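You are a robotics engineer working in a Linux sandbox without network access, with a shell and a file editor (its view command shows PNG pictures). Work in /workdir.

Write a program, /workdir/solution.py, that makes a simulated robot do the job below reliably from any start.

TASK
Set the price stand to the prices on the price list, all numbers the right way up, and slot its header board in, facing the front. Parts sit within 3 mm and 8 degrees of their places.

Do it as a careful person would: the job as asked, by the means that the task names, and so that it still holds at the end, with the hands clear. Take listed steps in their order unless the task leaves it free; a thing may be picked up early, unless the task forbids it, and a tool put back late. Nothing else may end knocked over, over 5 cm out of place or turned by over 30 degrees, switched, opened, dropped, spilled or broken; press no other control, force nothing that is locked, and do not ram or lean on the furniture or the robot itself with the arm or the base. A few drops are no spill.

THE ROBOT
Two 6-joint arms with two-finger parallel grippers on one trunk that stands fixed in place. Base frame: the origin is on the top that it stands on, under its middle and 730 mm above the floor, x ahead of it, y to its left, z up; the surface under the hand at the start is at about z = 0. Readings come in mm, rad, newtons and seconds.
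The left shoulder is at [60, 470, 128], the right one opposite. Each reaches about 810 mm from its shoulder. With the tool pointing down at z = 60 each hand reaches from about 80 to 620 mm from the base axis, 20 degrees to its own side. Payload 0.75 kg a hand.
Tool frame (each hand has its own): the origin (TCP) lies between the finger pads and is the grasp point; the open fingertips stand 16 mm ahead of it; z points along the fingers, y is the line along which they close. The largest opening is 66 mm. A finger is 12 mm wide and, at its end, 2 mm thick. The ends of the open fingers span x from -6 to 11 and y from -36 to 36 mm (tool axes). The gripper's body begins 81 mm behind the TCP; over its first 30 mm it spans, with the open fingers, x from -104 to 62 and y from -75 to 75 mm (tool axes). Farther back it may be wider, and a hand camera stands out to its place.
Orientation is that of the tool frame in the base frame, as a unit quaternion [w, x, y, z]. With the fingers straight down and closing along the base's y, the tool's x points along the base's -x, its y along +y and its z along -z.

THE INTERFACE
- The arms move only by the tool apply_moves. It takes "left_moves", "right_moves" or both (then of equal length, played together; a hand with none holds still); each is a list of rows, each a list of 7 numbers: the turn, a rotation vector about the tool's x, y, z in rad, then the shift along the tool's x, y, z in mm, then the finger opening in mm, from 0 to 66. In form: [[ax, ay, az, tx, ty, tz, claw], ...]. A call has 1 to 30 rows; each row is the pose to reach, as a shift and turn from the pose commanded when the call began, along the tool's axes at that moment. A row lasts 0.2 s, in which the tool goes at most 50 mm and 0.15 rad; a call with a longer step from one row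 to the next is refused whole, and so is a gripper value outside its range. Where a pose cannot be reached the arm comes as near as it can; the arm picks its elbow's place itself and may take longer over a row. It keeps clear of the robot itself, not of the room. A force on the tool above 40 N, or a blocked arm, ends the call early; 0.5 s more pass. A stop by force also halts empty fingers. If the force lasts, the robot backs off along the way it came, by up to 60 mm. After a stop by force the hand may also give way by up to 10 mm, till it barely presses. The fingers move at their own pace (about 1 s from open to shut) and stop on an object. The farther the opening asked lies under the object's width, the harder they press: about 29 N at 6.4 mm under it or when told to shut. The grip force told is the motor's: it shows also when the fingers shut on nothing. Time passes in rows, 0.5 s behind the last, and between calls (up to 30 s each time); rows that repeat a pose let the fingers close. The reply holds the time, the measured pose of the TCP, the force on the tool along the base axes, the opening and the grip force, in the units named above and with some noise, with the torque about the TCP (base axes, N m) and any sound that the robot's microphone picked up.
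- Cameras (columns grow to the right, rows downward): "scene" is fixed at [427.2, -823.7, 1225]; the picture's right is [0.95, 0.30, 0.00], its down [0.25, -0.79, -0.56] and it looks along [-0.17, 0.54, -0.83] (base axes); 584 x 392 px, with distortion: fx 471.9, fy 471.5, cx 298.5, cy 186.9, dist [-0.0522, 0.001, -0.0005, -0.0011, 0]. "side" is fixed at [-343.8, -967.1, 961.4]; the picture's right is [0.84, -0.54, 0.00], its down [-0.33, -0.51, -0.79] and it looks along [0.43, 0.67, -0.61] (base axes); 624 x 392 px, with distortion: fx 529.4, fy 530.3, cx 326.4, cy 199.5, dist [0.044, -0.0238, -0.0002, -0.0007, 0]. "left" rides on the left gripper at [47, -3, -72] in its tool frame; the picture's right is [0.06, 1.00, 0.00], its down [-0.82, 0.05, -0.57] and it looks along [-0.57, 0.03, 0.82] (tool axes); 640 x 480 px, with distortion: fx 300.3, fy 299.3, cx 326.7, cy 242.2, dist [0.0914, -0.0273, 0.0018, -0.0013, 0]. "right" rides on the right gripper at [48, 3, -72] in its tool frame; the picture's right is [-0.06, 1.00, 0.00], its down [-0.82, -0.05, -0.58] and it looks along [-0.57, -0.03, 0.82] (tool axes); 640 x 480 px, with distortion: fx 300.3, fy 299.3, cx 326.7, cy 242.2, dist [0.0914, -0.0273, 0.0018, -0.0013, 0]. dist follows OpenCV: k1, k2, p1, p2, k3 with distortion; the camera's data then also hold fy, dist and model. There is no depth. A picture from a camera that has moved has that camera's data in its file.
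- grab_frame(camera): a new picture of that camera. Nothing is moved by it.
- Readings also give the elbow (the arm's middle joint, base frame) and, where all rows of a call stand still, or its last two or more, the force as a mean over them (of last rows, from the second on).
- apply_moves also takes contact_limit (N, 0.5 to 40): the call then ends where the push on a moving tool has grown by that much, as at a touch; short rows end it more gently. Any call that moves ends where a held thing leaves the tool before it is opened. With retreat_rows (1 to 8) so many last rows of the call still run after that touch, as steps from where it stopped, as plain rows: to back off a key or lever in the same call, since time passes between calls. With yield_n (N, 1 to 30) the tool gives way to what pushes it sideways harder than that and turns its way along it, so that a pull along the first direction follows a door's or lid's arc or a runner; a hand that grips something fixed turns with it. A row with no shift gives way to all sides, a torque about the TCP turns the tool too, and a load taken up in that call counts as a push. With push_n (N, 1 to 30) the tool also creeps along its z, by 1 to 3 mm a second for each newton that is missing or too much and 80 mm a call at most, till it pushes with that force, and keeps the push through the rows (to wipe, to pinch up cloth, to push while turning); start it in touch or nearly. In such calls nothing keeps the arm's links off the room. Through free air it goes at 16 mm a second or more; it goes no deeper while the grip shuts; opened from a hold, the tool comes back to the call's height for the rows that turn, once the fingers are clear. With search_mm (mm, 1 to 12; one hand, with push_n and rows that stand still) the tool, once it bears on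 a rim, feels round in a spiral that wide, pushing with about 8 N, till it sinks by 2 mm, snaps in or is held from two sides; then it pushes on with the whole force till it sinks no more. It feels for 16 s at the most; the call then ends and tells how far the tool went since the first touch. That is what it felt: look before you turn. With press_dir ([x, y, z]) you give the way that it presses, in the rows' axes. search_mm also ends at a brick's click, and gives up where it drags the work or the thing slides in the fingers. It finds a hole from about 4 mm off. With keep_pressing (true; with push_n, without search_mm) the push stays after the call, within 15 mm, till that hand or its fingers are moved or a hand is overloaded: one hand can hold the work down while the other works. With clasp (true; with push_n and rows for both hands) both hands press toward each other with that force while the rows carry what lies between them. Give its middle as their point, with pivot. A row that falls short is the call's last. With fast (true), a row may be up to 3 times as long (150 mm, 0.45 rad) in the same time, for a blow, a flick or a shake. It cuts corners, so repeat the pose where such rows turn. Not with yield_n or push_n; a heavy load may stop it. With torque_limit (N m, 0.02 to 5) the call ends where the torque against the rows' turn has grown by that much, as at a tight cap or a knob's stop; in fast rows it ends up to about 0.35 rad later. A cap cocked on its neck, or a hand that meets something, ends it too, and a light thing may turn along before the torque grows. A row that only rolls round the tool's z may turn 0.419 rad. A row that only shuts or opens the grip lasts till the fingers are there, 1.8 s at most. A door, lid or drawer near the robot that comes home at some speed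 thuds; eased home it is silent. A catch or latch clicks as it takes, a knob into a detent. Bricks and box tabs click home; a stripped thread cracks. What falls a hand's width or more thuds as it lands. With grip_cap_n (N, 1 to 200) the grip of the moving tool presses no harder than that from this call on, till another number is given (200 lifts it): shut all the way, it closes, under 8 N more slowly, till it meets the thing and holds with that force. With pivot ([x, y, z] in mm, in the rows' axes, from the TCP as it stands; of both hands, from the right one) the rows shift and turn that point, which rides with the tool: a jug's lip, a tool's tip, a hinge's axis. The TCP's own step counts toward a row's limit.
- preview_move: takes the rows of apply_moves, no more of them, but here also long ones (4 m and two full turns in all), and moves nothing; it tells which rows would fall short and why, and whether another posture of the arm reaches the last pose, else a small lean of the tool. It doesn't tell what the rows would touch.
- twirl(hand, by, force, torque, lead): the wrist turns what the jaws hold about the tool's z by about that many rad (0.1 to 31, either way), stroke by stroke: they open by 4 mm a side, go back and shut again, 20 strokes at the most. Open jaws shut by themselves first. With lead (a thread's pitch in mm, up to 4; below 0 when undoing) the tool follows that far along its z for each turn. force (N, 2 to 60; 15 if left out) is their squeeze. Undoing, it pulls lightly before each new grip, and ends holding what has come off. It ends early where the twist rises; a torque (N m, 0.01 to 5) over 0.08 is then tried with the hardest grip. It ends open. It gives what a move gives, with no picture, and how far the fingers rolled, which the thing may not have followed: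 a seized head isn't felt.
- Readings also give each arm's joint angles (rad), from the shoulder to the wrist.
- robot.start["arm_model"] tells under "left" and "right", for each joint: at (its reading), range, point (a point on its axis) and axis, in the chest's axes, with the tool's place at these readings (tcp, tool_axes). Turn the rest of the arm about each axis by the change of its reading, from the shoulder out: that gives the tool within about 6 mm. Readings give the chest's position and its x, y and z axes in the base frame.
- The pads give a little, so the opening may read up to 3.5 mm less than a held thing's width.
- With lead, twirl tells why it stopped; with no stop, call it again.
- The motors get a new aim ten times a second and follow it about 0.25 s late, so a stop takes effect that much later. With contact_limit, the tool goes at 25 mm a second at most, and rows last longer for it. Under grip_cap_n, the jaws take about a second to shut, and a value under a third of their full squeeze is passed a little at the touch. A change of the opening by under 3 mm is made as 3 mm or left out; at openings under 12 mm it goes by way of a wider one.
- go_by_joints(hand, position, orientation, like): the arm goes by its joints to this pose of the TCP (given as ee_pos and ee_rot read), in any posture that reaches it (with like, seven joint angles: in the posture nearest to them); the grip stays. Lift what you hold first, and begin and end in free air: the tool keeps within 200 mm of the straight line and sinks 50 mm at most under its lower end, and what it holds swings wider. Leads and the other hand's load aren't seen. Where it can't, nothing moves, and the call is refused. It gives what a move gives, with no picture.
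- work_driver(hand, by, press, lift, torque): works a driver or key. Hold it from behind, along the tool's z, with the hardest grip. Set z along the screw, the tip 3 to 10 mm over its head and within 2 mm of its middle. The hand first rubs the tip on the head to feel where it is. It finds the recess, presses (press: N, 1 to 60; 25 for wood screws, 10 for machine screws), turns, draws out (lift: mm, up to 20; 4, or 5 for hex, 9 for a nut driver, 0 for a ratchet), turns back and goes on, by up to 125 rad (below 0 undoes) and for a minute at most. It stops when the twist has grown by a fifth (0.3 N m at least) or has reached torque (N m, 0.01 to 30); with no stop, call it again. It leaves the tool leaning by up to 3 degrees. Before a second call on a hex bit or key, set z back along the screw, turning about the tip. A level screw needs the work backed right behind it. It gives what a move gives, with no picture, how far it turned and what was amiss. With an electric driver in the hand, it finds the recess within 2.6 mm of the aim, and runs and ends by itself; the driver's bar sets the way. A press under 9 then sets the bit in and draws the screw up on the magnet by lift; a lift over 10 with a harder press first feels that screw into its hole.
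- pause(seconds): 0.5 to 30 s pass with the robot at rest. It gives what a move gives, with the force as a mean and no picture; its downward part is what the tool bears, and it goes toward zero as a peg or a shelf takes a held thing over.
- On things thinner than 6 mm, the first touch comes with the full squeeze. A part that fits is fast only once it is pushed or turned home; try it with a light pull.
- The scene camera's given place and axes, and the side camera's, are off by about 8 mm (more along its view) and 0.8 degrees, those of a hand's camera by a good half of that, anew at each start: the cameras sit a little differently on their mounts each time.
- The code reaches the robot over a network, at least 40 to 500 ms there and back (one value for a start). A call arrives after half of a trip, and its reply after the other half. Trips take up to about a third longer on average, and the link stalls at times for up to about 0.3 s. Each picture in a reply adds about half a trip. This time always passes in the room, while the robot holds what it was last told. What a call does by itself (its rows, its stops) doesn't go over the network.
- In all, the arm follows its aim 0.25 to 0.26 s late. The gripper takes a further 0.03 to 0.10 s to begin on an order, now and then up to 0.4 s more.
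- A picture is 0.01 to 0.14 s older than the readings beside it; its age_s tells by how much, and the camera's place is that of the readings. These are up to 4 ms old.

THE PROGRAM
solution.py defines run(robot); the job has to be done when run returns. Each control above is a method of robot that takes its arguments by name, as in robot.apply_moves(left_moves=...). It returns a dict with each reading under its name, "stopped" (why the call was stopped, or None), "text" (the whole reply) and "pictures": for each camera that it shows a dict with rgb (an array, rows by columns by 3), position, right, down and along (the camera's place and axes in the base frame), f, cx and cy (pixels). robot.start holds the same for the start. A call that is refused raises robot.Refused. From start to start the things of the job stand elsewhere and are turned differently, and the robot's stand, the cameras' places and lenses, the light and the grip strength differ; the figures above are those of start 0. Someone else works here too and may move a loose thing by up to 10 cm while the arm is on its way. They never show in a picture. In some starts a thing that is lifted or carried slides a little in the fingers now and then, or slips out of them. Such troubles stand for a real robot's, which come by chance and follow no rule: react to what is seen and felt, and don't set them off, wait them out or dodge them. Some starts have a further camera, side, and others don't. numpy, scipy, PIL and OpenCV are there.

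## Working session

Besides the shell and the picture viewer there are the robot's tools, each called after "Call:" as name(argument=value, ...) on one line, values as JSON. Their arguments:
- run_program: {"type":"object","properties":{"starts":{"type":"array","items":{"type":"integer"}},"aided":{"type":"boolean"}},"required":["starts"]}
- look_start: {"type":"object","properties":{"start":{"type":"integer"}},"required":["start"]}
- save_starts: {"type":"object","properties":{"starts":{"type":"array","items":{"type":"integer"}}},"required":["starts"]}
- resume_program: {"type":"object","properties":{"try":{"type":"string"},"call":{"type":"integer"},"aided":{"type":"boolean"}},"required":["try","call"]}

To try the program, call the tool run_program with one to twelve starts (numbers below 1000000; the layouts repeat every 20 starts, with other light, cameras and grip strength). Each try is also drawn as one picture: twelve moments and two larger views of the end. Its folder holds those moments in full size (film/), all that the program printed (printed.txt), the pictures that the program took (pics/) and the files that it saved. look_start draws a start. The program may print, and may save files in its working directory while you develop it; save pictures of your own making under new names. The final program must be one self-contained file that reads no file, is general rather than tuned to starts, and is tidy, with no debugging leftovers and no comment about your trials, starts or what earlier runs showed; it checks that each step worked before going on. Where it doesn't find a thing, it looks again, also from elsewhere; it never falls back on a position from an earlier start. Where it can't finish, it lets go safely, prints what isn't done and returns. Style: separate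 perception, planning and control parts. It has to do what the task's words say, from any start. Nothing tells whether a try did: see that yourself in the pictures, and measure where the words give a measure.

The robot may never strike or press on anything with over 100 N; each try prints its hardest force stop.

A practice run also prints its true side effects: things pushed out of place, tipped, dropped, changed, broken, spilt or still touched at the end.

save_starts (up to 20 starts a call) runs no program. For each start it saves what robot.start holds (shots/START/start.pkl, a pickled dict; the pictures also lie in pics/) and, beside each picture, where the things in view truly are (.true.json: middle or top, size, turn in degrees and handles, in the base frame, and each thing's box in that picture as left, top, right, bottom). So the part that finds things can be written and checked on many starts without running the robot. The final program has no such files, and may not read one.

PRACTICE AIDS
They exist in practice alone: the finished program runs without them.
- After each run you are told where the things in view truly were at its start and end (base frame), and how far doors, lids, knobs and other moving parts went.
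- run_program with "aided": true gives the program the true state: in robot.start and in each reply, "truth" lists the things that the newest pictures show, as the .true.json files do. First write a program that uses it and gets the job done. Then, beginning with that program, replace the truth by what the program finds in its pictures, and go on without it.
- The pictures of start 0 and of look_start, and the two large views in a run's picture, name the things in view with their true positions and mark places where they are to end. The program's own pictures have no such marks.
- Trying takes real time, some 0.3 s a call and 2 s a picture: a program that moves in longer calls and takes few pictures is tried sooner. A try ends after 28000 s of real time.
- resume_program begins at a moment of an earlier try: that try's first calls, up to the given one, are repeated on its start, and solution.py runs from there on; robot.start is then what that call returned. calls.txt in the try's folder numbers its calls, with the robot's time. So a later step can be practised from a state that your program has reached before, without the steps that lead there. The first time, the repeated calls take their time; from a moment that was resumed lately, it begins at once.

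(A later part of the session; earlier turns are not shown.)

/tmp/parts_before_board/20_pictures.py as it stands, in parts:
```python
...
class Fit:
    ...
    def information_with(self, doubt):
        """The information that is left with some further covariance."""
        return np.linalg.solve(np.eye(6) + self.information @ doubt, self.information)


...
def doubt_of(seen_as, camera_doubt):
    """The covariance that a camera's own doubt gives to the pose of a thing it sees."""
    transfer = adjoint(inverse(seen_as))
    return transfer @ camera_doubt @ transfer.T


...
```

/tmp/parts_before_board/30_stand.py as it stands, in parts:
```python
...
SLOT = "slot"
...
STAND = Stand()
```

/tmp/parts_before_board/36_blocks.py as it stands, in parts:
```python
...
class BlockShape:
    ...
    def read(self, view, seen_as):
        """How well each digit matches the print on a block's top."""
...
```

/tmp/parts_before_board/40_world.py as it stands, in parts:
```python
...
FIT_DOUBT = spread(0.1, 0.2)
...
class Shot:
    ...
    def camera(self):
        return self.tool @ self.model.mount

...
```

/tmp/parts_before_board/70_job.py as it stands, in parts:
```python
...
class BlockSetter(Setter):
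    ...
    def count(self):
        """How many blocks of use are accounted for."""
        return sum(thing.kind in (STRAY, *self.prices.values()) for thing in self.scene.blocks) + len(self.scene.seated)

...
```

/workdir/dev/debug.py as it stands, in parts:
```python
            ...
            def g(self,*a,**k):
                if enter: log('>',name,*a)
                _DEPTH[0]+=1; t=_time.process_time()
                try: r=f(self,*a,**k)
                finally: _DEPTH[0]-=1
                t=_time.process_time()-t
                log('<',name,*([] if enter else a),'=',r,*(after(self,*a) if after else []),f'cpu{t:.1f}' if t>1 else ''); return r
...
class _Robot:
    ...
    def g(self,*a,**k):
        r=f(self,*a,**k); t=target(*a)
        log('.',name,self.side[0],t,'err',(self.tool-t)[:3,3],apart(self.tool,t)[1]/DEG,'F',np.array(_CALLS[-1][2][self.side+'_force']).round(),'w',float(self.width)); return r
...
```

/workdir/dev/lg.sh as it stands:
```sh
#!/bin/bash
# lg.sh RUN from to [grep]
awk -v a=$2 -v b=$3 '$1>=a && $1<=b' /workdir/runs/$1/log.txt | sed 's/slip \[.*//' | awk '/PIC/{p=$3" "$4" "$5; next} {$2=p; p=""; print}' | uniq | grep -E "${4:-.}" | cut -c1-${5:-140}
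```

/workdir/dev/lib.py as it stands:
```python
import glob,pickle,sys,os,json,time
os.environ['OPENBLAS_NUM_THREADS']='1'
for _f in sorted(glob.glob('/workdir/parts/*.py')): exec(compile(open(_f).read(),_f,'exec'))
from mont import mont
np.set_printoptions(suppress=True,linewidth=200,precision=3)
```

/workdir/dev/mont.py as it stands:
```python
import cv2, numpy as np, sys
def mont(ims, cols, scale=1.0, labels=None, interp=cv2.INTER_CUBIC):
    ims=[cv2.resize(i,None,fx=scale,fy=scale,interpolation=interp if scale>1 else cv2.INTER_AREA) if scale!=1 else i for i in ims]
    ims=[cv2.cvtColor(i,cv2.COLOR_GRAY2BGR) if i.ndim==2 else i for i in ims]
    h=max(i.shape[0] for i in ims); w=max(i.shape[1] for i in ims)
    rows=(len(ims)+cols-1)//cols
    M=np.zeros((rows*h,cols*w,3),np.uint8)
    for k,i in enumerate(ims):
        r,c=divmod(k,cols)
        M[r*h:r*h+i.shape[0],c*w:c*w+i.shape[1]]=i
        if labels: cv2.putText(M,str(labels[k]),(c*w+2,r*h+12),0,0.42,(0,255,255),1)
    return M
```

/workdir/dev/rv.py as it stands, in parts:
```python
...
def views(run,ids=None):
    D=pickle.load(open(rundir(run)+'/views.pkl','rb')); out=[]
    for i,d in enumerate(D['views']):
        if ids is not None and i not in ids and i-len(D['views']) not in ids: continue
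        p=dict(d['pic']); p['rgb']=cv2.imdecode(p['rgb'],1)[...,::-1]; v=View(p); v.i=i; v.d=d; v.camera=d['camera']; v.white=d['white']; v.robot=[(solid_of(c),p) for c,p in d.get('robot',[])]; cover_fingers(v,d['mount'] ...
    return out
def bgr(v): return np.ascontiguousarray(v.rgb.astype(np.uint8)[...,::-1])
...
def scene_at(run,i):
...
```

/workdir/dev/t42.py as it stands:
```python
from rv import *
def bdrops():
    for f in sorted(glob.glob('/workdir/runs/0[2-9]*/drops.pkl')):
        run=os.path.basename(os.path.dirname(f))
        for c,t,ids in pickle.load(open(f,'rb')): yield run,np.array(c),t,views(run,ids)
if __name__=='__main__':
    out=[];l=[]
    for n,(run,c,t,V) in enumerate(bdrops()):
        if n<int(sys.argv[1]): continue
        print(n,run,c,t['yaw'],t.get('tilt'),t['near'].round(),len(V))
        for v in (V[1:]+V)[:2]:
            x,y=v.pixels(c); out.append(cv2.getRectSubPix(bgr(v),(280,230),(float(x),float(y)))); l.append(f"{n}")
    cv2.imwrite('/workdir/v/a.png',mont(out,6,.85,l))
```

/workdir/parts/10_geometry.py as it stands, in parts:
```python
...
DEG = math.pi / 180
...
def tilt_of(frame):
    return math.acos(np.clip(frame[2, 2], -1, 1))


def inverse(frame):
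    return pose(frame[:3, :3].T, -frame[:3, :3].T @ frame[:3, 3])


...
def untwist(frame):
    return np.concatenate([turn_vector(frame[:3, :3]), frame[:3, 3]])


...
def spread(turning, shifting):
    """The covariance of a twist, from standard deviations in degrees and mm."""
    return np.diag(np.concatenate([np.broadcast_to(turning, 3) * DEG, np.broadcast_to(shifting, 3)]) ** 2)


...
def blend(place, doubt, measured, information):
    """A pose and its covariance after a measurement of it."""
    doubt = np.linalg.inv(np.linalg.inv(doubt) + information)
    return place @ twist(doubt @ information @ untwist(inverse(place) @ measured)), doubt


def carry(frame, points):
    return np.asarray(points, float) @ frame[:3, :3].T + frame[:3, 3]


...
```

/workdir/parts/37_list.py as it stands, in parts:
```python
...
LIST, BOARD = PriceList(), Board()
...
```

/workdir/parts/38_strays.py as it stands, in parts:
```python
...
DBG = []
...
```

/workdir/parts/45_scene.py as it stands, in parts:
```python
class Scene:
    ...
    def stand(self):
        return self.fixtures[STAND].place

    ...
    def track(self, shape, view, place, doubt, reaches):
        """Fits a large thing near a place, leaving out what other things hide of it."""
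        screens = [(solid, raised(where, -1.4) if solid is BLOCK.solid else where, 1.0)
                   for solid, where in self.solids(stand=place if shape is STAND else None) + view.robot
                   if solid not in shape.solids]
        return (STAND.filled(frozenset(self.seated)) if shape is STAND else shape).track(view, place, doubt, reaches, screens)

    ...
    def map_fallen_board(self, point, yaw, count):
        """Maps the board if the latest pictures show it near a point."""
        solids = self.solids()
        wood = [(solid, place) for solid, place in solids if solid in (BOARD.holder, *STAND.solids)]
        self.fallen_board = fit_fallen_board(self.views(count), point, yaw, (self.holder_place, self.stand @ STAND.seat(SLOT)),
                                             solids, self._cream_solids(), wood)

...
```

Call:
run_program(starts=[500,501,502,503,504,507,512,514], aided=true)

```text
start 500: the program ran to its end; ended at 378 s after 152 calls; force stops 0; side effects: none; picture: runs/023_start500/film.png
truly, at the start (base frame, mm): price stand middle [329.0, -97.0, 28.0], turned -78.0 degrees; number two block middle [184.0, -419.0, 16.0], turned -116.0 degrees; number seven block middle [298.0, -343.0, 16.0], turned 0.0 degrees; number zero block middle [335.0, -399.0, 16.0], turned -75.0 degrees; number three block middle [402.0, 139.0, 16.0], turned -47.0 degrees; number two block middle [151.0, -19.0, 16.0], turned 171.0 degrees; number zero block middle [130.0, -197.0, 16.0], turned 35.0 degrees; number eight block middle [393.0, 73.0, 16.0], turned -100.0 degrees; number six block middle [281.0, 70.0, 16.0], turned 38.0 degrees; number zero block middle [109.0, 132.0, 16.0], turned 12.0 degrees; number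 one block middle [170.0, -329.0, 16.0], turned 18.0 degrees; number zero block middle [455.0, 97.0, 16.0], turned -162.0 degrees; number eight block middle [223.0, -277.0, 16.0], turned -74.0 degrees; number zero block middle [362.0, -324.0, 16.0], turned -123.0 degrees; header board middle [449.0, -383.0, 39.0], turned -95.0 degrees; matcha bonbon middle [356.0, -511.0, 14.0], turned -90.0 degrees
truly, at the end (base frame, mm): price stand middle [329.0, -97.0, 28.0], turned -78.0 degrees; number two block middle [184.0, -419.0, 16.0], turned -116.0 degrees; number seven block middle [298.0, -343.0, 16.0], turned 0.0 degrees; number zero block middle [335.0, -399.0, 16.0], turned -75.0 degrees; number three block middle [402.0, 139.0, 16.0], turned -47.0 degrees; number two block middle [151.0, -19.0, 16.0], turned 171.0 degrees; number zero block middle [130.0, -197.0, 16.0], turned 35.0 degrees; number eight block middle [393.0, 73.0, 16.0], turned -100.0 degrees; number six block middle [281.0, 70.0, 16.0], turned 38.0 degrees; number zero block middle [109.0, 132.0, 16.0], turned 12.0 degrees; number one block middle [170.0, -329.0, 16.0], turned 18.0 degrees; number zero block middle [455.0, 97.0, 16.0], turned -162.0 degrees; number eight block middle [223.0, -277.0, 16.0], turned -74.0 degrees; number zero block middle [362.0, -324.0, 16.0], turned -123.0 degrees; header board middle [393.0, -172.0, 51.0], turned -58.0 degrees; number nine block middle [345.0, -265.0, 16.0], turned -89.0 degrees
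stuck too many steps have failed
, **limits), np.zeros(6)
                         ~~~~~~~~~~^^^^^^^^^^^^^^^^
  File "solution.py", line 2879, in _play2
    if k>=min(len(aims),20): return _play(self,aims,**limits)
                                    ~~~~~^^^^^^^^^^^^^^^^^^^^
  File "solution.py", line 2048, in _play
    raise Dropped(place)
<run_path>.Dropped: [[ 6.82812069e-01  7.23319972e-01 -1.02839179e-01  3.96598913e+02]
 [-7.28006455e-01  6.85455929e-01 -1.25208158e-02 -1.39100874e+02]
 [ 6.14351688e-02  8.34169502e-02  9.94619190e-01  1.01071879e+02]
 [ 0.00000000e+00  0.00000000e+00  0.00000000e+00  1.00000000e+00]]

start 501: the program ran to its end; ended at 156 s after 75 calls; force stops 0; side effects: none; picture: runs/023_start501/film.png
truly, at the start (base frame, mm): price stand middle [355.0, 11.0, 28.0], turned 175.0 degrees; number two block middle [185.0, -182.0, 16.0], turned -98.0 degrees; number seven block middle [274.0, -226.0, 16.0], turned 22.0 degrees; number zero block middle [241.0, -291.0, 16.0], turned -69.0 degrees; number three block middle [158.0, 222.0, 16.0], turned -68.0 degrees; number two block middle [153.0, 86.0, 16.0], turned -161.0 degrees; number zero block middle [199.0, -105.0, 16.0], turned 11.0 degrees; number eight block middle [363.0, 169.0, 16.0], turned -91.0 degrees; number six block middle [202.0, 156.0, 16.0], turned -23.0 degrees; number zero block middle [324.0, 285.0, 16.0], turned -31.0 degrees; number one block middle [225.0, -159.0, 16.0], turned -3.0 degrees; number zero block middle [439.0, 235.0, 16.0], turned -166.0 degrees; number eight block middle [293.0, -159.0, 16.0], turned -124.0 degrees; number zero block middle [330.0, -261.0, 16.0], turned -57.0 degrees; header board middle [433.0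, -233.0, 39.0], turned -79.0 degrees; header holder middle [433.0, -233.0, 9.0], turned -79.0 degrees
truly, at the end (base frame, mm): price stand middle [355.0, 11.0, 28.0], turned 175.0 degrees; number two block middle [185.0, -182.0, 16.0], turned -98.0 degrees; number seven block middle [274.0, -226.0, 16.0], turned 22.0 degrees; number zero block middle [241.0, -291.0, 16.0], turned -69.0 degrees; number three block middle [158.0, 222.0, 16.0], turned -68.0 degrees; number two block middle [153.0, 86.0, 16.0], turned -161.0 degrees; number zero block middle [199.0, -105.0, 16.0], turned 11.0 degrees; number eight block middle [363.0, 169.0, 16.0], turned -91.0 degrees; number six block middle [202.0, 156.0, 16.0], turned -23.0 degrees; number zero block middle [324.0, 285.0, 16.0], turned -31.0 degrees; number one block middle [225.0, -159.0, 16.0], turned -3.0 degrees; number zero block middle [439.0, 235.0, 16.0], turned -166.0 degrees; number eight block middle [293.0, -159.0, 16.0], turned -124.0 degrees; number zero block middle [330.0, -261.0, 16.0], turned -57.0 degrees; header board middle [347.0, -85.0, 75.0], turned 175.0 degrees; white bonbon middle [300.0, -411.0, 14.0], turned -81.0 degrees

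start 502: the program ran to its end; ended at 238 s after 84 calls; force stops 0; side effects: none; picture: runs/023_start502/film.png
truly, at the start (base frame, mm): price stand middle [275.0, -7.0, 28.0], turned -80.0 degrees; number two block middle [126.0, -278.0, 16.0], turned -97.0 degrees; number seven block middle [357.0, -275.0, 16.0], turned -11.0 degrees; number zero block middle [401.0, -326.0, 16.0], turned -96.0 degrees; number three block middle [403.0, 242.0, 16.0], turned -46.0 degrees; number two block middle [269.0, 158.0, 16.0], turned -175.0 degrees; number zero block middle [230.0, -175.0, 16.0], turned -9.0 degrees; number eight block middle [337.0, 174.0, 16.0], turned -86.0 degrees; number six block middle [178.0, 163.0, 16.0], turned 26.0 degrees; number zero block middle [175.0, 271.0, 16.0], turned -9.0 degrees; number one block middle [146.0, -208.0, 16.0], turned -38.0 degrees; number zero block middle [400.0, 150.0, 16.0], turned 172.0 degrees; number eight block middle [298.0, -209.0, 16.0], turned -123.0 degrees; number zero block middle [242.0, -248.0, 16.0], turned -99.0 degrees; header board middle [528.0, -222.0, 39.0], turned -58.0 degrees; price list middle [560.0, 94.0, 133.0], turned -95.0 degrees
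truly, at the end (base frame, mm): price stand middle [275.0, -7.0, 28.0], turned -80.0 degrees; number two block middle [126.0, -278.0, 16.0], turned -97.0 degrees; number seven block middle [357.0, -275.0, 16.0], turned -11.0 degrees; number zero block middle [401.0, -326.0, 16.0], turned -96.0 degrees; number three block middle [403.0, 242.0, 16.0], turned -46.0 degrees; number two block middle [269.0, 158.0, 16.0], turned -175.0 degrees; number zero block middle [230.0, -175.0, 16.0], turned -9.0 degrees; number eight block middle [337.0, 174.0, 16.0], turned -86.0 degrees; number six block middle [178.0, 163.0, 16.0], turned 26.0 degrees; number zero block middle [175.0, 271.0, 16.0], turned -9.0 degrees; number one block middle [146.0, -208.0, 16.0], turned -38.0 degrees; number zero block middle [400.0, 150.0, 16.0], turned 172.0 degrees; number eight block middle [298.0, -209.0, 16.0], turned -123.0 degrees; number zero block middle [242.0, -248.0, 16.0], turned -99.0 degrees; header board middle [408.0, -84.0, 31.0], turned -80.0 degrees; white bonbon middle [300.0, -411.0, 14.0], turned -81.0 degrees
stuck the board has fallen and isn't to be seen

start 503: the program ran to its end; ended at 224 s after 88 calls; force stops 0; side effects: none; picture: runs/023_start503/film.png
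truly, at the start (base frame, mm): price stand middle [336.0, 52.0, 28.0], turned -79.0 degrees; number two block middle [176.0, -160.0, 16.0], turned -122.0 degrees; number seven block middle [402.0, -104.0, 16.0], turned -2.0 degrees; number zero block middle [231.0, -217.0, 16.0], turned -88.0 degrees; number three block middle [169.0, 281.0, 16.0], turned -46.0 degrees; number two block middle [169.0, 196.0, 16.0], turned -171.0 degrees; number zero block middle [167.0, -67.0, 16.0], turned 18.0 degrees; number eight block middle [319.0, 227.0, 16.0], turned -81.0 degrees; number six block middle [262.0, 214.0, 16.0], turned 47.0 degrees; number zero block middle [206.0, 375.0, 16.0], turned 0.0 degrees; number one block middle [327.0, -235.0, 16.0], turned -8.0 degrees; number zero block middle [443.0, 227.0, 16.0], turned 174.0 degrees; number eight block middle [292.0, -132.0, 16.0], turned -128.0 degrees; number zero block middle [444.0, -115.0, 16.0], turned -113.0 degrees; header board middle [427.0, -226.0, 39.0], turned -98.0 degrees; number nine block middle [345.0, -115.0, 16.0], turned -89.0 degrees
truly, at the end (base frame, mm): price stand middle [336.0, 52.0, 28.0], turned -79.0 degrees; number two block middle [176.0, -160.0, 16.0], turned -122.0 degrees; number seven block middle [402.0, -104.0, 16.0], turned -2.0 degrees; number zero block middle [231.0, -217.0, 16.0], turned -88.0 degrees; number three block middle [169.0, 281.0, 16.0], turned -46.0 degrees; number two block middle [169.0, 196.0, 16.0], turned -171.0 degrees; number zero block middle [167.0, -67.0, 16.0], turned 18.0 degrees; number eight block middle [319.0, 227.0, 16.0], turned -81.0 degrees; number six block middle [262.0, 214.0, 16.0], turned 47.0 degrees; number zero block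 middle [206.0, 375.0, 16.0], turned 0.0 degrees; number one block middle [327.0, -235.0, 16.0], turned -8.0 degrees; number zero block middle [443.0, 227.0, 16.0], turned 174.0 degrees; number eight block middle [292.0, -132.0, 16.0], turned -128.0 degrees; number zero block middle [444.0, -115.0, 16.0], turned -113.0 degrees; header board middle [431.0, 71.0, 75.0], turned -79.0 degrees; white bonbon middle [300.0, -417.0, 14.0], turned -89.0 degrees

start 504: the program ran to its end; ended at 236 s after 92 calls; force stops 0; side effects: none; picture: runs/023_start504/film.png
truly, at the start (base frame, mm): price stand middle [349.0, 39.0, 28.0], turned 8.0 degrees; number two block middle [176.0, -118.0, 16.0], turned -51.0 degrees; number seven block middle [197.0, -70.0, 16.0], turned 10.0 degrees; number zero block middle [272.0, -181.0, 16.0], turned -94.0 degrees; number three block middle [340.0, 355.0, 16.0], turned -66.0 degrees; number two block middle [296.0, 235.0, 16.0], turned -175.0 degrees; number zero block middle [153.0, -46.0, 16.0], turned 19.0 degrees; number eight block middle [395.0, 197.0, 16.0], turned -105.0 degrees; number six block middle [199.0, 131.0, 16.0], turned 14.0 degrees; number zero block middle [117.0, 329.0, 16.0], turned 26.0 degrees; number one block middle [135.0, -174.0, 16.0], turned 12.0 degrees; number zero block middle [406.0, 292.0, 16.0], turned -150.0 degrees; number eight block middle [266.0, -131.0, 16.0], turned -84.0 degrees; number zero block middle [340.0, -215.0, 16.0], turned -103.0 degrees; header board middle [424.0, -207.0, 39.0], turned -81.0 degrees; number nine block middle [345.0, -115.0, 16.0], turned -89.0 degrees
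truly, at the end (base frame, mm): price stand middle [349.0, 39.0, 28.0], turned 8.0 degrees; number two block middle [176.0, -118.0, 16.0], turned -51.0 degrees; number seven block middle [197.0, -70.0, 16.0], turned 10.0 degrees; number zero block middle [272.0, -181.0, 16.0], turned -94.0 degrees; number three block middle [340.0, 355.0, 16.0], turned -66.0 degrees; number two block middle [296.0, 235.0, 16.0], turned -175.0 degrees; number zero block middle [153.0, -46.0, 16.0], turned 19.0 degrees; number eight block middle [395.0, 197.0, 16.0], turned -105.0 degrees; number six block middle [199.0, 131.0, 16.0], turned 14.0 degrees; number zero block middle [117.0, 329.0, 16.0], turned 26.0 degrees; number one block middle [135.0, -174.0, 16.0], turned 12.0 degrees; number zero block middle [406.0, 292.0, 16.0], turned -150.0 degrees; number eight block middle [266.0, -131.0, 16.0], turned -84.0 degrees; number zero block middle [340.0, -215.0, 16.0], turned -103.0 degrees; header board middle [337.0, 134.0, 75.0], turned 7.0 degrees; white bonbon middle [300.0, -417.0, 14.0], turned -89.0 degrees

start 507: the program ran to its end; ended at 430 s after 154 calls; force stops 0; side effects: price header is still touched; picture: runs/023_start507/film.png
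truly, at the start (base frame, mm): price stand middle [345.0, 5.0, 28.0], turned 171.0 degrees; number two block middle [177.0, -250.0, 16.0], turned -118.0 degrees; number seven block middle [285.0, -216.0, 16.0], turned 22.0 degrees; number zero block middle [300.0, -325.0, 16.0], turned -61.0 degrees; number three block middle [360.0, 276.0, 16.0], turned -87.0 degrees; number two block middle [156.0, 34.0, 16.0], turned 160.0 degrees; number zero block middle [172.0, -73.0, 16.0], turned 23.0 degrees; number eight block middle [351.0, 164.0, 16.0], turned -95.0 degrees; number six block middle [113.0, 81.0, 16.0], turned 40.0 degrees; number zero block middle [179.0, 296.0, 16.0], turned 42.0 degrees; number one block middle [240.0, -230.0, 16.0], turned 14.0 degrees; number zero block middle [347.0, 213.0, 16.0], turned 138.0 degrees; number eight block middle [193.0, -153.0, 16.0], turned -78.0 degrees; number zero block middle [330.0, -227.0, 16.0], turned -96.0 degrees; header board middle [422.0, -240.0, 39.0], turned -100.0 degrees; number four block middle [285.0, 225.0, 16.0], turned -2.0 degrees
truly, at the end (base frame, mm): price stand middle [345.0, 5.0, 28.0], turned 171.0 degrees; number two block middle [177.0, -250.0, 16.0], turned -118.0 degrees; number seven block middle [285.0, -216.0, 16.0], turned 22.0 degrees; number zero block middle [300.0, -325.0, 16.0], turned -61.0 degrees; number three block middle [360.0, 276.0, 16.0], turned -87.0 degrees; number two block middle [156.0, 34.0, 16.0], turned 160.0 degrees; number zero block middle [172.0, -73.0, 16.0], turned 23.0 degrees; number eight block middle [351.0, 164.0, 16.0], turned -95.0 degrees; number six block middle [113.0, 81.0, 16.0], turned 40.0 degrees; number zero block middle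 [179.0, 296.0, 16.0], turned 42.0 degrees; number one block middle [240.0, -230.0, 16.0], turned 14.0 degrees; number zero block middle [347.0, 213.0, 16.0], turned 138.0 degrees; number eight block middle [193.0, -153.0, 16.0], turned -78.0 degrees; number zero block middle [330.0, -226.0, 16.0], turned -96.0 degrees; header board middle [289.0, -472.0, 240.0], turned -80.0 degrees; white bonbon middle [300.0, -411.0, 14.0], turned -81.0 degrees
stuck too many steps have failed

start 512: the program ran to its end; ended at 156 s after 59 calls; force stops 0; side effects: none; picture: runs/023_start512/film.png
truly, at the start (base frame, mm): price stand middle [363.0, 64.0, 28.0], turned -95.0 degrees; number two block middle [144.0, -181.0, 16.0], turned -64.0 degrees; number seven block middle [165.0, -91.0, 16.0], turned 36.0 degrees; number zero block middle [258.0, -226.0, 16.0], turned -75.0 degrees; number three block middle [279.0, 355.0, 16.0], turned -64.0 degrees; number two block middle [400.0, 224.0, 16.0], turned 150.0 degrees; number zero block middle [212.0, -45.0, 16.0], turned 17.0 degrees; number eight block middle [348.0, 232.0, 16.0], turned -76.0 degrees; number six block middle [125.0, 123.0, 16.0], turned 46.0 degrees; number zero block middle [97.0, 241.0, 16.0], turned -33.0 degrees; number one block middle [243.0, -160.0, 16.0], turned -24.0 degrees; number zero block middle [290.0, 231.0, 16.0], turned -165.0 degrees; number eight block middle [290.0, -135.0, 16.0], turned -127.0 degrees; number zero block middle [302.0, -83.0, 16.0], turned -90.0 degrees; header board middle [434.0, -215.0, 39.0], turned -122.0 degrees; number nine block middle [345.0, -115.0, 16.0], turned -89.0 degrees
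truly, at the end (base frame, mm): price stand middle [363.0, 64.0, 28.0], turned -95.0 degrees; number two block middle [144.0, -181.0, 16.0], turned -64.0 degrees; number seven block middle [165.0, -91.0, 16.0], turned 36.0 degrees; number zero block middle [258.0, -226.0, 16.0], turned -75.0 degrees; number three block middle [279.0, 355.0, 16.0], turned -64.0 degrees; number two block middle [400.0, 224.0, 16.0], turned 150.0 degrees; number zero block middle [212.0, -45.0, 16.0], turned 17.0 degrees; number eight block middle [348.0, 232.0, 16.0], turned -76.0 degrees; number six block middle [125.0, 123.0, 16.0], turned 46.0 degrees; number zero block middle [97.0, 241.0, 16.0], turned -33.0 degrees; number one block middle [243.0, -160.0, 16.0], turned -24.0 degrees; number zero block middle [290.0, 231.0, 16.0], turned -165.0 degrees; number eight block middle [290.0, -135.0, 16.0], turned -127.0 degrees; number zero block middle [302.0, -83.0, 16.0], turned -90.0 degrees; header board middle [459.0, 56.0, 75.0], turned -95.0 degrees; white bonbon middle [300.0, -417.0, 14.0], turned -89.0 degrees

start 514: the program ran to its end; ended at 303 s after 111 calls; force stops 0; side effects: none; picture: runs/023_start514/film.png
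truly, at the start (base frame, mm): price stand middle [357.0, -11.0, 28.0], turned 83.0 degrees; number two block middle [168.0, -307.0, 16.0], turned -55.0 degrees; number seven block middle [265.0, -216.0, 16.0], turned 7.0 degrees; number zero block middle [303.0, -295.0, 16.0], turned -132.0 degrees; number three block middle [177.0, 241.0, 16.0], turned -85.0 degrees; number two block middle [174.0, 120.0, 16.0], turned -172.0 degrees; number zero block middle [161.0, -129.0, 16.0], turned 37.0 degrees; number eight block middle [308.0, 153.0, 16.0], turned -47.0 degrees; number six block middle [181.0, 176.0, 16.0], turned 22.0 degrees; number zero block middle [222.0, 277.0, 16.0], turned 33.0 degrees; number one block middle [235.0, -268.0, 16.0], turned -11.0 degrees; number zero block middle [439.0, 178.0, 16.0], turned -159.0 degrees; number eight block middle [277.0, -163.0, 16.0], turned -82.0 degrees; number zero block middle [345.0, -239.0, 16.0], turned -77.0 degrees; header board middle [418.0, -254.0, 39.0], turned -90.0 degrees; number nine block middle [345.0, -165.0, 16.0], turned -89.0 degrees
truly, at the end (base frame, mm): price stand middle [356.0, -11.0, 28.0], turned 83.0 degrees; number two block middle [168.0, -307.0, 16.0], turned -55.0 degrees; number seven block middle [265.0, -216.0, 16.0], turned 7.0 degrees; number zero block middle [303.0, -295.0, 16.0], turned -132.0 degrees; number three block middle [177.0, 241.0, 16.0], turned -85.0 degrees; number two block middle [174.0, 120.0, 16.0], turned -172.0 degrees; number zero block middle [161.0, -129.0, 16.0], turned 37.0 degrees; number eight block middle [308.0, 153.0, 16.0], turned -47.0 degrees; number six block middle [181.0, 176.0, 16.0], turned 22.0 degrees; number zero block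 middle [222.0, 277.0, 16.0], turned 33.0 degrees; number one block middle [235.0, -268.0, 16.0], turned -11.0 degrees; number zero block middle [439.0, 178.0, 16.0], turned -159.0 degrees; number eight block middle [277.0, -163.0, 16.0], turned -82.0 degrees; number zero block middle [345.0, -239.0, 16.0], turned -77.0 degrees; header board middle [261.0, 1.0, 75.0], turned 83.0 degrees; white bonbon middle [300.0, -411.0, 14.0], turned -81.0 degrees
```

```bash
cd /workdir && for s in 500 502 503 504 507 512 514; do echo == $s; grep -E '!!!|STOPPED|REMARK|map_fallen|< plan|< inspect' runs/023_start$s/log.txt | cut -c1-220 | uniq -c -f2 | head -12; done
```

```text
== 500
      1  33   74.2   < plan [91 items] = T(G(R P(4.3,0.0,50.4 yaw180.0 tilt170.0) o30.0 c0.11) o30.0 c0.23 via None) 
      1  41   96.5   !!! FORCED header board P(423.4,-103.3,133.5 yaw100.8 tilt170.3) 3.90
      1  48  112.0       !!! Setback there is no such viewpoint
      1  50  116.2     !!! Setback the board's face can't be seen
      1  58  137.6       !!! Setback there is no such viewpoint
      1  60  141.8     !!! Setback the board's face can't be seen
      1  68  162.9       !!! Setback there is no such viewpoint
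      1  70  167.1     !!! Setback the board's face can't be seen
      1  78  188.5       !!! Setback there is no such viewpoint
      1  80  192.7     !!! Setback the board's face can't be seen
      1  88  214.1       !!! Setback there is no such viewpoint
      1  90  218.3     !!! Setback the board's face can't be seen
== 502
      1  33   75.6   < plan [59 items] = T(G(R P(4.3,0.0,50.4 yaw180.0 tilt170.0) o30.0 c0.18) o30.0 c0.81 via None) 
      1  41   99.0   REMARK heard: thud
      1  41   99.0   !!! FORCED header board P(392.8,-32.7,196.2 yaw103.2 tilt170.7) 0.00
      1  42  101.4   !!! Dropped P(374.1,9.2,86.6 yaw-79.6 tilt0.2)
      1  50  120.7   < map_fallen_board [374.1, 9.2, 45.0] -1.39 4 = None None False [([408.0, -84.0, 31.0], -80.0, 11)] cpu4.9
      1  58  147.9   < map_fallen_board [438.4, -83.8, 45.0] -1.24 4 = None None False [([408.0, -84.0, 31.0], -80.0, 11)] cpu4.6
      1  66  173.9   < map_fallen_board [373.9, 9.1, 45.0] -1.39 4 = None None False [([408.0, -84.0, 31.0], -80.0, 11)] cpu4.6
      1  74  197.5   < map_fallen_board [502.6, -176.9, 45.0] -1.08 4 = None None False [([408.0, -84.0, 31.0], -80.0, 11)] cpu4.6
      1  82  224.0   < map_fallen_board [373.7, 9.1, 45.0] -1.39 4 = None None False [([408.0, -84.0, 31.0], -80.0, 11)] cpu4.5
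      1  82  224.0   !!! Stuck the board has fallen and isn't to be seen
== 503
      1  33   83.4   < plan [88 items] = T(G(R P(37.6,0.0,48.3 yaw180.0 tilt150.0) o30.0 c0.98) o30.0 c3.04 via None) 
      1  40  103.2   !!! FORCED header board P(418.0,-265.0,88.0 yaw82.5 tilt150.6) 0.00
      1  41  104.8   !!! Dropped P(423.6,-227.7,41.5 yaw-97.8 tilt0.9)
      1  49  123.5   < map_fallen_board [423.6, -227.7, 45.0] -1.71 4 = None P(423.7,-227.2,7.0 yaw-98.2 tilt3.0) [422.1, -226.9, 38.0] [([424.0, -225.0, 39.0], -98.0, 2)] cpu5.7
      1  49  123.5   < plan [87 items] = T(G(R P(62.6,0.0,48.3 yaw180.0 tilt150.0) o30.0 c1.41) o30.0 c3.35 via None) 
      1  76  182.1   < inspect left = None 
      1  86  209.5   < map_fallen_board [427.4, 69.5, 45.0] -1.38 4 = None P(428.7,70.2,42.7 yaw-79.2 tilt0.9) [428.2, 70.1, 73.7] [([431.0, 71.0, 75.0], -79.0, 0)] cpu4.8
== 504
      1  33   79.1   < plan [94 items] = T(G(R P(61.0,0.0,49.5 yaw180.0 tilt160.0) o30.0 c0.98) o30.0 c2.63 via P(330.0,0.0,130.0 yaw-90.0 tilt0.0)) cpu1.8
      1  41  101.2     !!! FORCED header board P(413.3,-223.0,109.0 yaw97.2 tilt161.6) 0.00
      1  42  104.6     !!! Dropped P(330.0,-0.9,127.4 yaw-89.8 tilt0.4)
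      1  50  122.3   < map_fallen_board [330.0, -0.9, 45.0] -1.57 4 = None P(426.8,-209.8,6.5 yaw-80.7 tilt6.3) [430.2, -209.5, 37.4] [([427.0, -208.0, 39.0], -81.0, 7)] cpu5.0
      1  50  122.3   < plan [92 items] = T(G(R P(-61.0,0.0,49.5 yaw-0.0 tilt160.0) o30.0 c1.18) o30.0 c2.85 via P(330.0,0.0,130.0 yaw90.0 tilt0.0)) cpu1.9
      1  90  224.0   < inspect right = None 
== 507
      1  33   78.2   < plan [88 items] = T(G(R P(2.4,0.0,51.0 yaw180.0 tilt180.0) o30.0 c0.02) o30.0 c0.04 via None) 
      1  41   97.8   !!! FORCED header board P(421.9,-242.1,82.0 yaw80.1 tilt179.6) 3.70
      1  44  108.3   STOPPED apply_moves stopped in row 7 (right hand): the held thing left the tool; the commanded pose is now the measured one
      1  44  108.3   REMARK stopped in row 7 (right hand): the held thing left the tool; the commanded pose is now the measured one
      1  45  109.8   !!! Dropped P(337.5,-102.9,83.6 yaw148.8 tilt0.4)
      1  57  138.4   < map_fallen_board [337.5, -102.9, 45.0] 2.60 4 = None None False [([406.0, -209.0, 26.0], -165.0, 93)] cpu4.5
      1  65  164.0   < map_fallen_board [372.8, -157.8, 45.0] -2.91 4 = None P(398.9,-178.4,26.3 yaw-164.7 tilt94.8) [406.8, -208.3, 23.7] [([406.0, -209.0, 26.0], -165.0, 93)] cpu5.7
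      1  65  164.0   < plan [35 items] = T(G(R P(-65.1,-9.1,37.0 yaw30.0 tilt90.0) o63.0 c3.02) o30.0 c8.06 via P(330.0,70.0,130.0 yaw-11.8 tilt50.1)) 
      1  81  209.3       !!! Setback the board has gone
      1  81  209.3 < plan [G(R P(-67.4,-4.9,36.1 yaw26.0 tilt83.1) o0.0 c0.00)] = T(G(R P(-67.4,-4.9,36.1 yaw26.0 tilt83.1) o0.0 c0.00) o30.0 c5.30 via P(330.0,70.0,170.0 yaw-11.8 tilt50.1)) 
      1  92  244.1     !!! Setback the board has gone
      1  92  244.1 < plan [G(R P(-72.1,-5.3,35.4 yaw25.9 tilt76.0) o0.0 c0.00)] = T(G(R P(-72.1,-5.3,35.4 yaw25.9 tilt76.0) o0.0 c0.00) o30.0 c5.60 via P(260.0,-70.0,130.0 yaw18.2 tilt50.1)) 
== 512
      1  33   88.9   < plan [80 items] = T(G(R P(37.6,0.0,48.3 yaw180.0 tilt150.0) o30.0 c1.06) o30.0 c2.49 via None) 
      1  56  139.6   < inspect left = None 
== 514
      1  33   81.0   < plan [94 items] = T(G(R P(2.4,0.0,51.0 yaw180.0 tilt180.0) o30.0 c0.02) o30.0 c0.10 via None) 
      1  41  103.9   !!! FORCED header board P(354.1,-142.0,117.5 yaw164.0 tilt179.5) 0.00
      1  42  107.8   !!! Dropped P(266.5,2.5,87.1 yaw83.1 tilt0.4)
      1  51  131.2   < map_fallen_board [266.5, 2.5, 45.0] 1.45 4 = None None False [([404.0, -147.0, 29.0], -33.0, 94)] cpu5.0
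      1  60  161.5   < map_fallen_board [329.7, -100.0, 45.0] 0.24 4 = None P(392.7,-174.3,30.6 yaw-33.1 tilt95.9) [409.1, -148.2, 27.4] [([404.0, -147.0, 29.0], -33.0, 94)] cpu5.7
      1  60  161.5   < plan [G(R P(-60.9,-11.7,37.0 yaw-150.0 tilt90.0) o63.0 c4.97) G(R P(-65.1,-14.1,37.0 yaw30.0 tilt90.0) o63.0 c4.97)] = T(G(R P(-65.1,-14.1,37.0 yaw30.0 tilt90.0) o63.0 c4.97) o30.0 c8.50 via P(330.0,70.0,1
      1  98  252.0   < inspect right = None 
      1 109  289.1   < map_fallen_board [266.9, 1.4, 45.0] 1.45 4 = None P(264.2,0.8,41.7 yaw82.5 tilt0.6) [264.6, 0.8, 72.7] [([261.0, 1.0, 75.0], 83.0, 0)] cpu4.7
```

```bash
cd /workdir/dev && ./lg.sh 023_start500 41 52 'PIC|watch|sees' ; ./lg.sh 023_start503 66 76 'watch|sees|!!!'; ./lg.sh 023_start514 94 98 'watch|sees|!!!|measure' 220; ./lg.sh 023_start507 66 92 'watch|sees|!!!|measure|from_hold' 230; ./lg.sh 023_start502 43 58 'sees'
```

```text
44 PIC 14 left sees price stand 9 0 8 0
46 PIC 15 left sees price stand 3 8 9
48 PIC 16 left sees price stand 9 0 8 0
50 PIC 17 left sees price stand 8 0
50  < watch left P(420.5,-79.6,86.3 yaw-78.4 tilt0.2) M = None cpu2.4
68 PIC 23 left sees price stand 8 9 7
70 PIC 24 left sees price stand 8 9
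72 PIC 25 left sees price stand 7 0 8
72  < watch left P(428.1,70.1,44.0 yaw-79.4 tilt0.6) M = Fit(122/122 P(-2.0,-6.6,260.6 yaw-171.2 tilt110.6)) cpu1.8
73 PIC 26 right sees price stand
76 PIC 27 left sees price stand 7 0 8
76  < watch left P(427.4,69.5,44.1 yaw-79.1 tilt0.2) M = Fit(137/137 P(-2.0,-6.6,260.7 yaw-171.3 tilt111.7))
94 PIC 30 right sees price stand 8
94  < watch right P(267.0,1.1,44.9 yaw81.8 tilt0.2) M = Fit(106/114 P(24.5,-39.2,283.1 yaw-163.2 tilt120.1))
95 PIC 31 left sees price stand
95  < measure_load left = P(362.3,-10.7,0.3 yaw82.8 tilt0.2) in_hand P(38.7,-0.7,64.5 yaw179.5 tilt160.1) rel [0.4, 0.6, -0.5, -0.6, -0.3, -10.8]
98 PIC 32 right sees price stand 8
98  < watch right P(266.9,1.4,44.1 yaw82.8 tilt0.2) M = Fit(130/131 P(24.7,-40.4,284.9 yaw-164.2 tilt120.6))
67 PIC 22 right sees
67  < from_hold Hold P(398.9,-178.4,26.3 yaw-164.7 tilt94.8) M [20 12 6 3 2] = P(399.9,-178.1,26.5 yaw-164.7 tilt94.5)
75 PIC 23 left sees price stand 5 3 4 6 0 2 8
77 PIC 24 left sees price stand 3 0 8 4
77  < watch left P(329.8,68.8,126.5 yaw-11.5 tilt50.7) M = Fit(92/114 P(18.9,8.1,266.5 yaw-42.2 tilt133.1)) cpu1.7
78 PIC 25 right sees
78  < from_hold Hold P(335.8,71.4,131.7 yaw-5.8 tilt57.5) M [6 3 2] = None
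78  < measure_load right = None cpu2.0
81 PIC 26 left sees price stand
81  < from_hold Hold P(335.8,71.4,131.7 yaw-5.8 tilt57.5) M [20 12 6 3 2] = None
81  !!! Setback the board has gone
85 PIC 27 left sees 6 2 8 0 3 0
88 PIC 28 left sees price stand 0 9 0 0 7 1 2 4 5
88  < watch left P(330.8,69.7,165.8 yaw-11.4 tilt50.6) M = Fit(103/114 P(10.7,-4.6,262.5 yaw-108.7 tilt125.1)) cpu1.6
89 PIC 29 right sees
89  < from_hold Hold P(336.1,70.7,173.2 yaw-8.1 tilt57.6) M [6 3 2] = None
89  < measure_load right = None cpu1.8
92 PIC 30 left sees price stand
92  < from_hold Hold P(336.1,70.7,173.2 yaw-8.1 tilt57.6) M [20 12 6 3 2] = None
92  !!! Setback the board has gone
44 PIC 14 right sees price stand 9
46 PIC 15 right sees price stand 3 0
48 PIC 16 right sees price stand 6
50 PIC 17 right sees price stand 6 8 0 2 9 0 8 0 7
52 PIC 18 right sees price stand 8 9
54 PIC 19 right sees price stand 8 9
56 PIC 20 right sees price stand
58 PIC 21 right sees price stand 6 9 0 8 7 0
```

```bash
cd /workdir/dev && cat > mv.py <<'P'
from rv import *
# mv.py cols scale RUN:ids,.. ...
out=[];l=[]
for a in sys.argv[3:]:
    run,ids=a.split(':')
    for v in views(run,[int(i) for i in ids.split(',')]): out.append(bgr(v)); l.append(f'{run[-3:]}:{v.i}')
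cv2.imwrite('/workdir/v/a.png',mont(out,int(sys.argv[1]),float(sys.argv[2]),l))
P
python3 mv.py 4 .55 023_start500:14,15 023_start502:14,15,16,18,19 023_start507:24,25,26,28,30
```

```text
(no output)
```

View /workdir/v/a.png

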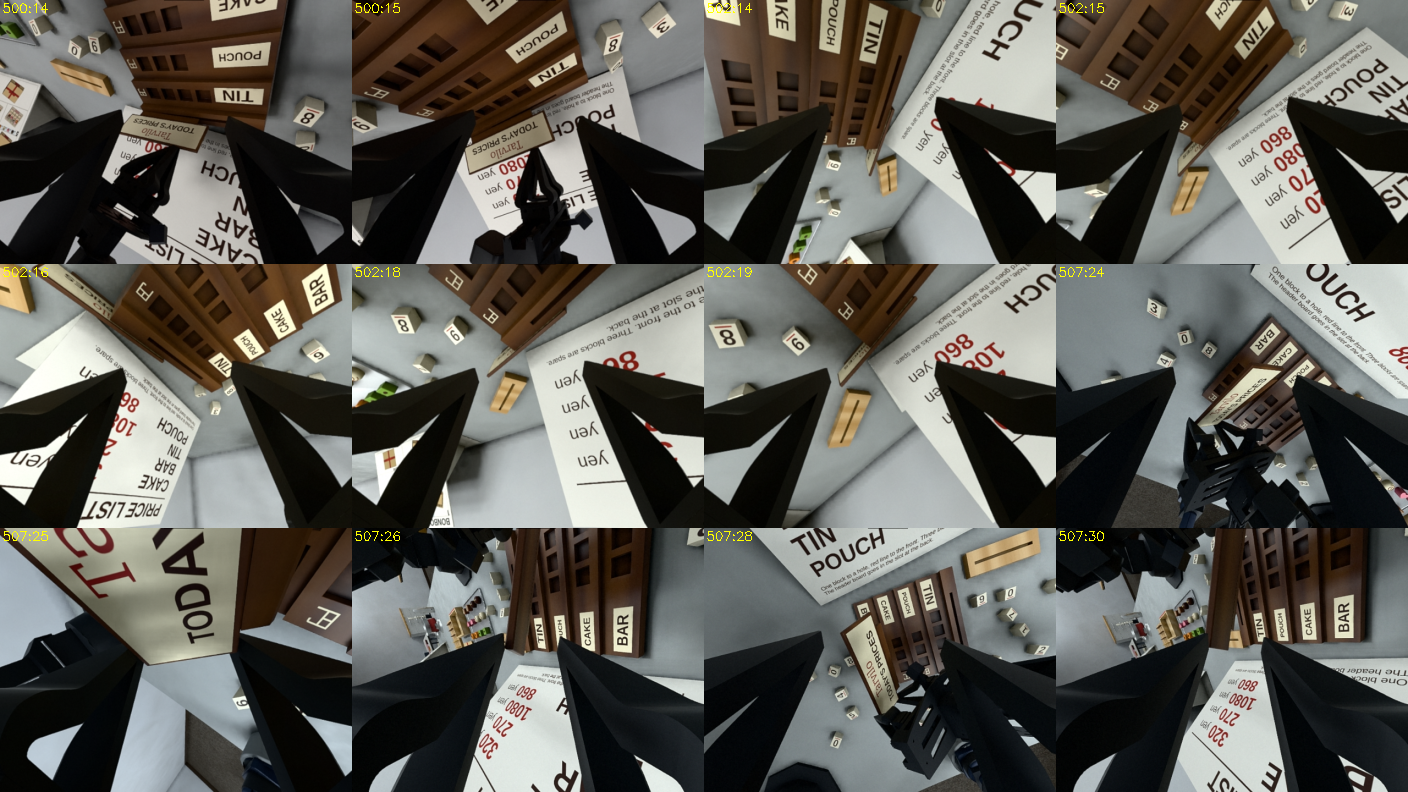

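```bash
cd /workdir/dev && cat > t45.py <<'P'
from rv import *
for run,i in (('023_start503',27),('023_start514',32),('023_start512',-1),('023_start504',-1),('023_start501',-1)):
    v=views(run,[i])[0]; S,M,d=scene_at(run,v.i); v.camera=d['then']
    f=S.track(STAND,v,S.stand,spread(1,3),(8,4,2)); stand=blend(S.stand, spread((0.3, 0.3, 1), (1.5, 1.5, 0.7)), v.camera @ f.seen_as, f.information_with(FIT_DOUBT))[0]
    seat=stand@STAND.seat(SLOT); g=S.track(BOARD,v,seat,spread(3,4),(24,16,10,6,3,2))
    p=blend(seat,spread((0.5,5,0.3),(2,0.4,5)),v.camera@g.seen_as,g.information_with(doubt_of(g.seen_as, spread(0, (0, 0, 5)))))[0]
    print(run,untwist(inverse(seat)@v.camera@g.seen_as)/np.repeat([DEG,1],3),untwist(inverse(seat)@p)/np.repeat([DEG,1],3))
run='023_start502'
for ids,pt in (([14,15,16,17],(374,9,45)),([18,19,20,21],(438,-84,45))):
    V=views(run,ids); S,M,d=scene_at(run,ids[-1]); S.fixtures.pop(BOARD,None); S.views=lambda c:V; DBG.clear(); S.map_fallen_board(np.array(pt,float),-1.3,4)
    for x in sorted(DBG,key=lambda x:-x[1])[:4]: print(np.round(x[:4],2),carry(x[4],(0,0,31)),tilt_of(x[4])/DEG)
P
python3 t45.py; python3 mv.py 3 .75 023_start502:16,17,19,20,21,26
```

```text
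023_start503 [ 2.026  0.143  0.755 -1.249  4.117 -0.788] [1.129 0.085 0.526 0.095 0.033 0.68 ]
023_start514 [ 1.298 -0.855 -1.62   0.824  3.844 -1.952] [ 1.315 -0.119 -0.442 -0.301  0.031  0.429]
023_start512 [ 1.574 -0.143  0.079 -0.661  2.452 -0.844] [ 1.262 -0.144  0.079 -0.369  0.025  0.771]
023_start504 [ 1.504 -0.133 -0.412  0.397  1.495 -0.521] [ 1.256  0.028 -0.19   0.142  0.014  0.441]
023_start501 [ 2.593 -0.01   0.082  0.061  2.821 -0.63 ] [ 2.008 -0.063  0.011  0.087  0.026  0.8  ]
[   0.      0.46 -141.45  237.  ] [ 550.222 -219.19     1.195] 3.7940405529769436
[  0.     0.45 159.09 120.  ] [294.308   6.354  24.818] 11.068762035302658
[   0.      0.44 -172.19  212.  ] [ 548.436 -223.389    3.283] 4.06130304767844
[    0.       0.41 -1720.28   451.  ] [381.811 -19.182  72.838] 6.092883556632945
[  0.96   0.89 570.96 369.  ] [412.772 -85.708  26.075] 11.58120663788185
[  0.96   0.89 565.73 369.  ] [412.776 -85.735  26.069] 11.57490414018317
[  0.96   0.89 568.19 369.  ] [412.79  -85.746  26.027] 11.575731246040027
[  0.95   0.89 552.16 358.  ] [412.942 -85.959  26.086] 11.629276541297298
```

View /workdir/v/a.png

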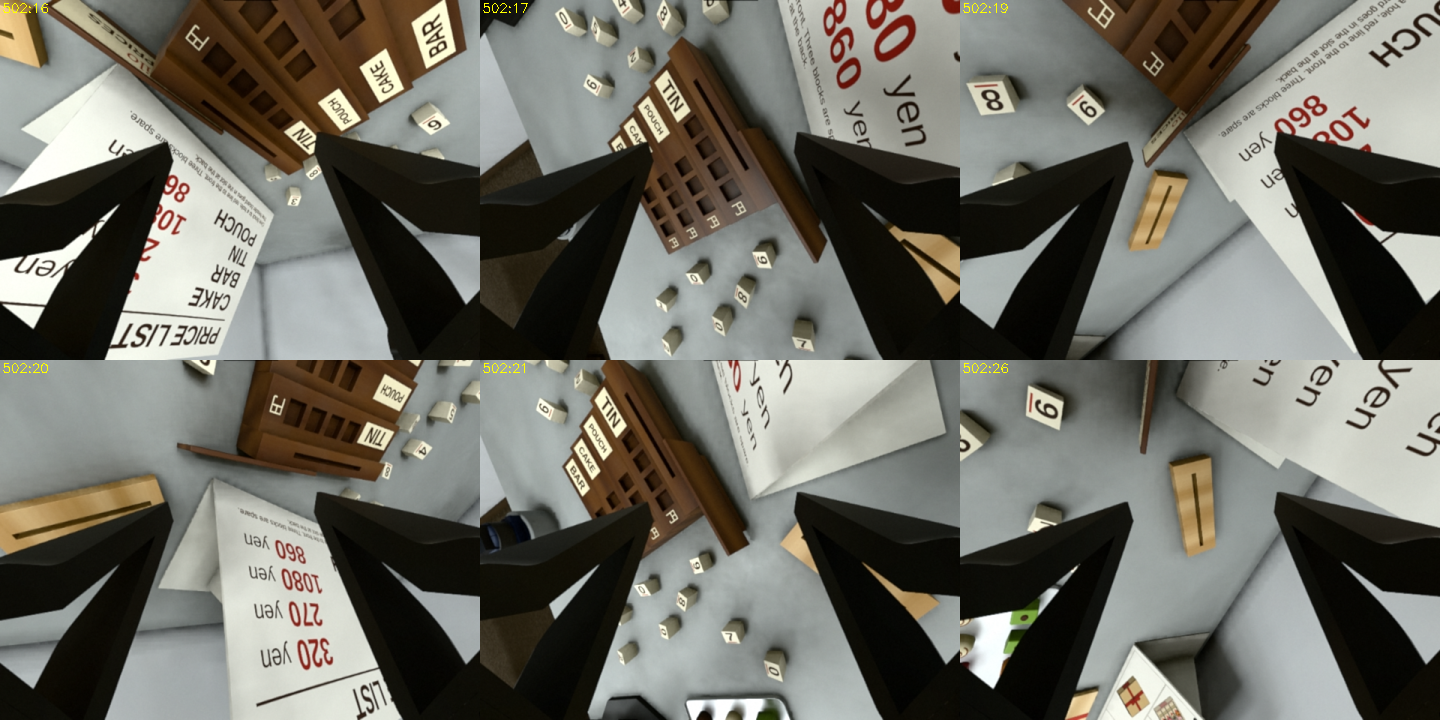

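```bash
cd /workdir/dev && cat > t46.py <<'P'
from t42 import *
import lib,re
sets=[(run,c,t['yaw'],V) for run,c,t,V in bdrops()]
sets[2]=(sets[2][0],sets[2][1],-144,sets[2][3])
for run,ids,c,y in (('023_start502',[14,15,16,17],(408,-84,31),-80),('023_start502',[18,19,20,21],(408,-84,31),-80),('023_start507',[14,15,16,17],(406,-209,26),-165),('023_start514',[14,15,16,17],(404,-147,29),-33),('023_start514',[18,19,20,21],(404,-147,29),-33)):
    sets.append((run,np.array(c,float),y,views(run,ids)))
src=open('/workdir/parts/38_strays.py').read()
for a in sys.argv[1:]:
    o,n=a.split('=>'); assert o in src; src=src.replace(o,n)
exec(src,lib.__dict__)
rng=np.random.default_rng(1); res=[]; t0=time.process_time()
for run,c,y,V in sets:
    S,M,d=scene_at(run,V[-1].i); S.fixtures.pop(BOARD,None); S.views=lambda c:V; r=''
    for k in range(2):
        a=rng.uniform(0,7); S.fallen_board=None; S.map_fallen_board(np.array([c[0]+70*np.cos(a),c[1]+70*np.sin(a),45]),(y+rng.uniform(-50,50))*DEG,4)
        r+='.' if S.board is None else '+' if norm(carry(S.board,(0,0,31))-c)<10 else 'X'
    res.append(r)
print(sys.argv[1:],' '.join(res),''.join(res).count('+'),(time.process_time()-t0)/34)
P
(python3 t46.py & python3 t46.py '0.4 * size=>0.1 * size'; wait)
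```

```text
[] +X ++ .+ ++ XX ++ ++ ++ .. ++ ++ ++ +. .. ++ ++ ++ 25 5.464516515558824
['0.4 * size=>0.1 * size'] ++ ++ .+ ++ ++ ++ ++ ++ .. ++ ++ ++ .. .. ++ ++ ++ 27 5.659286692852941
```

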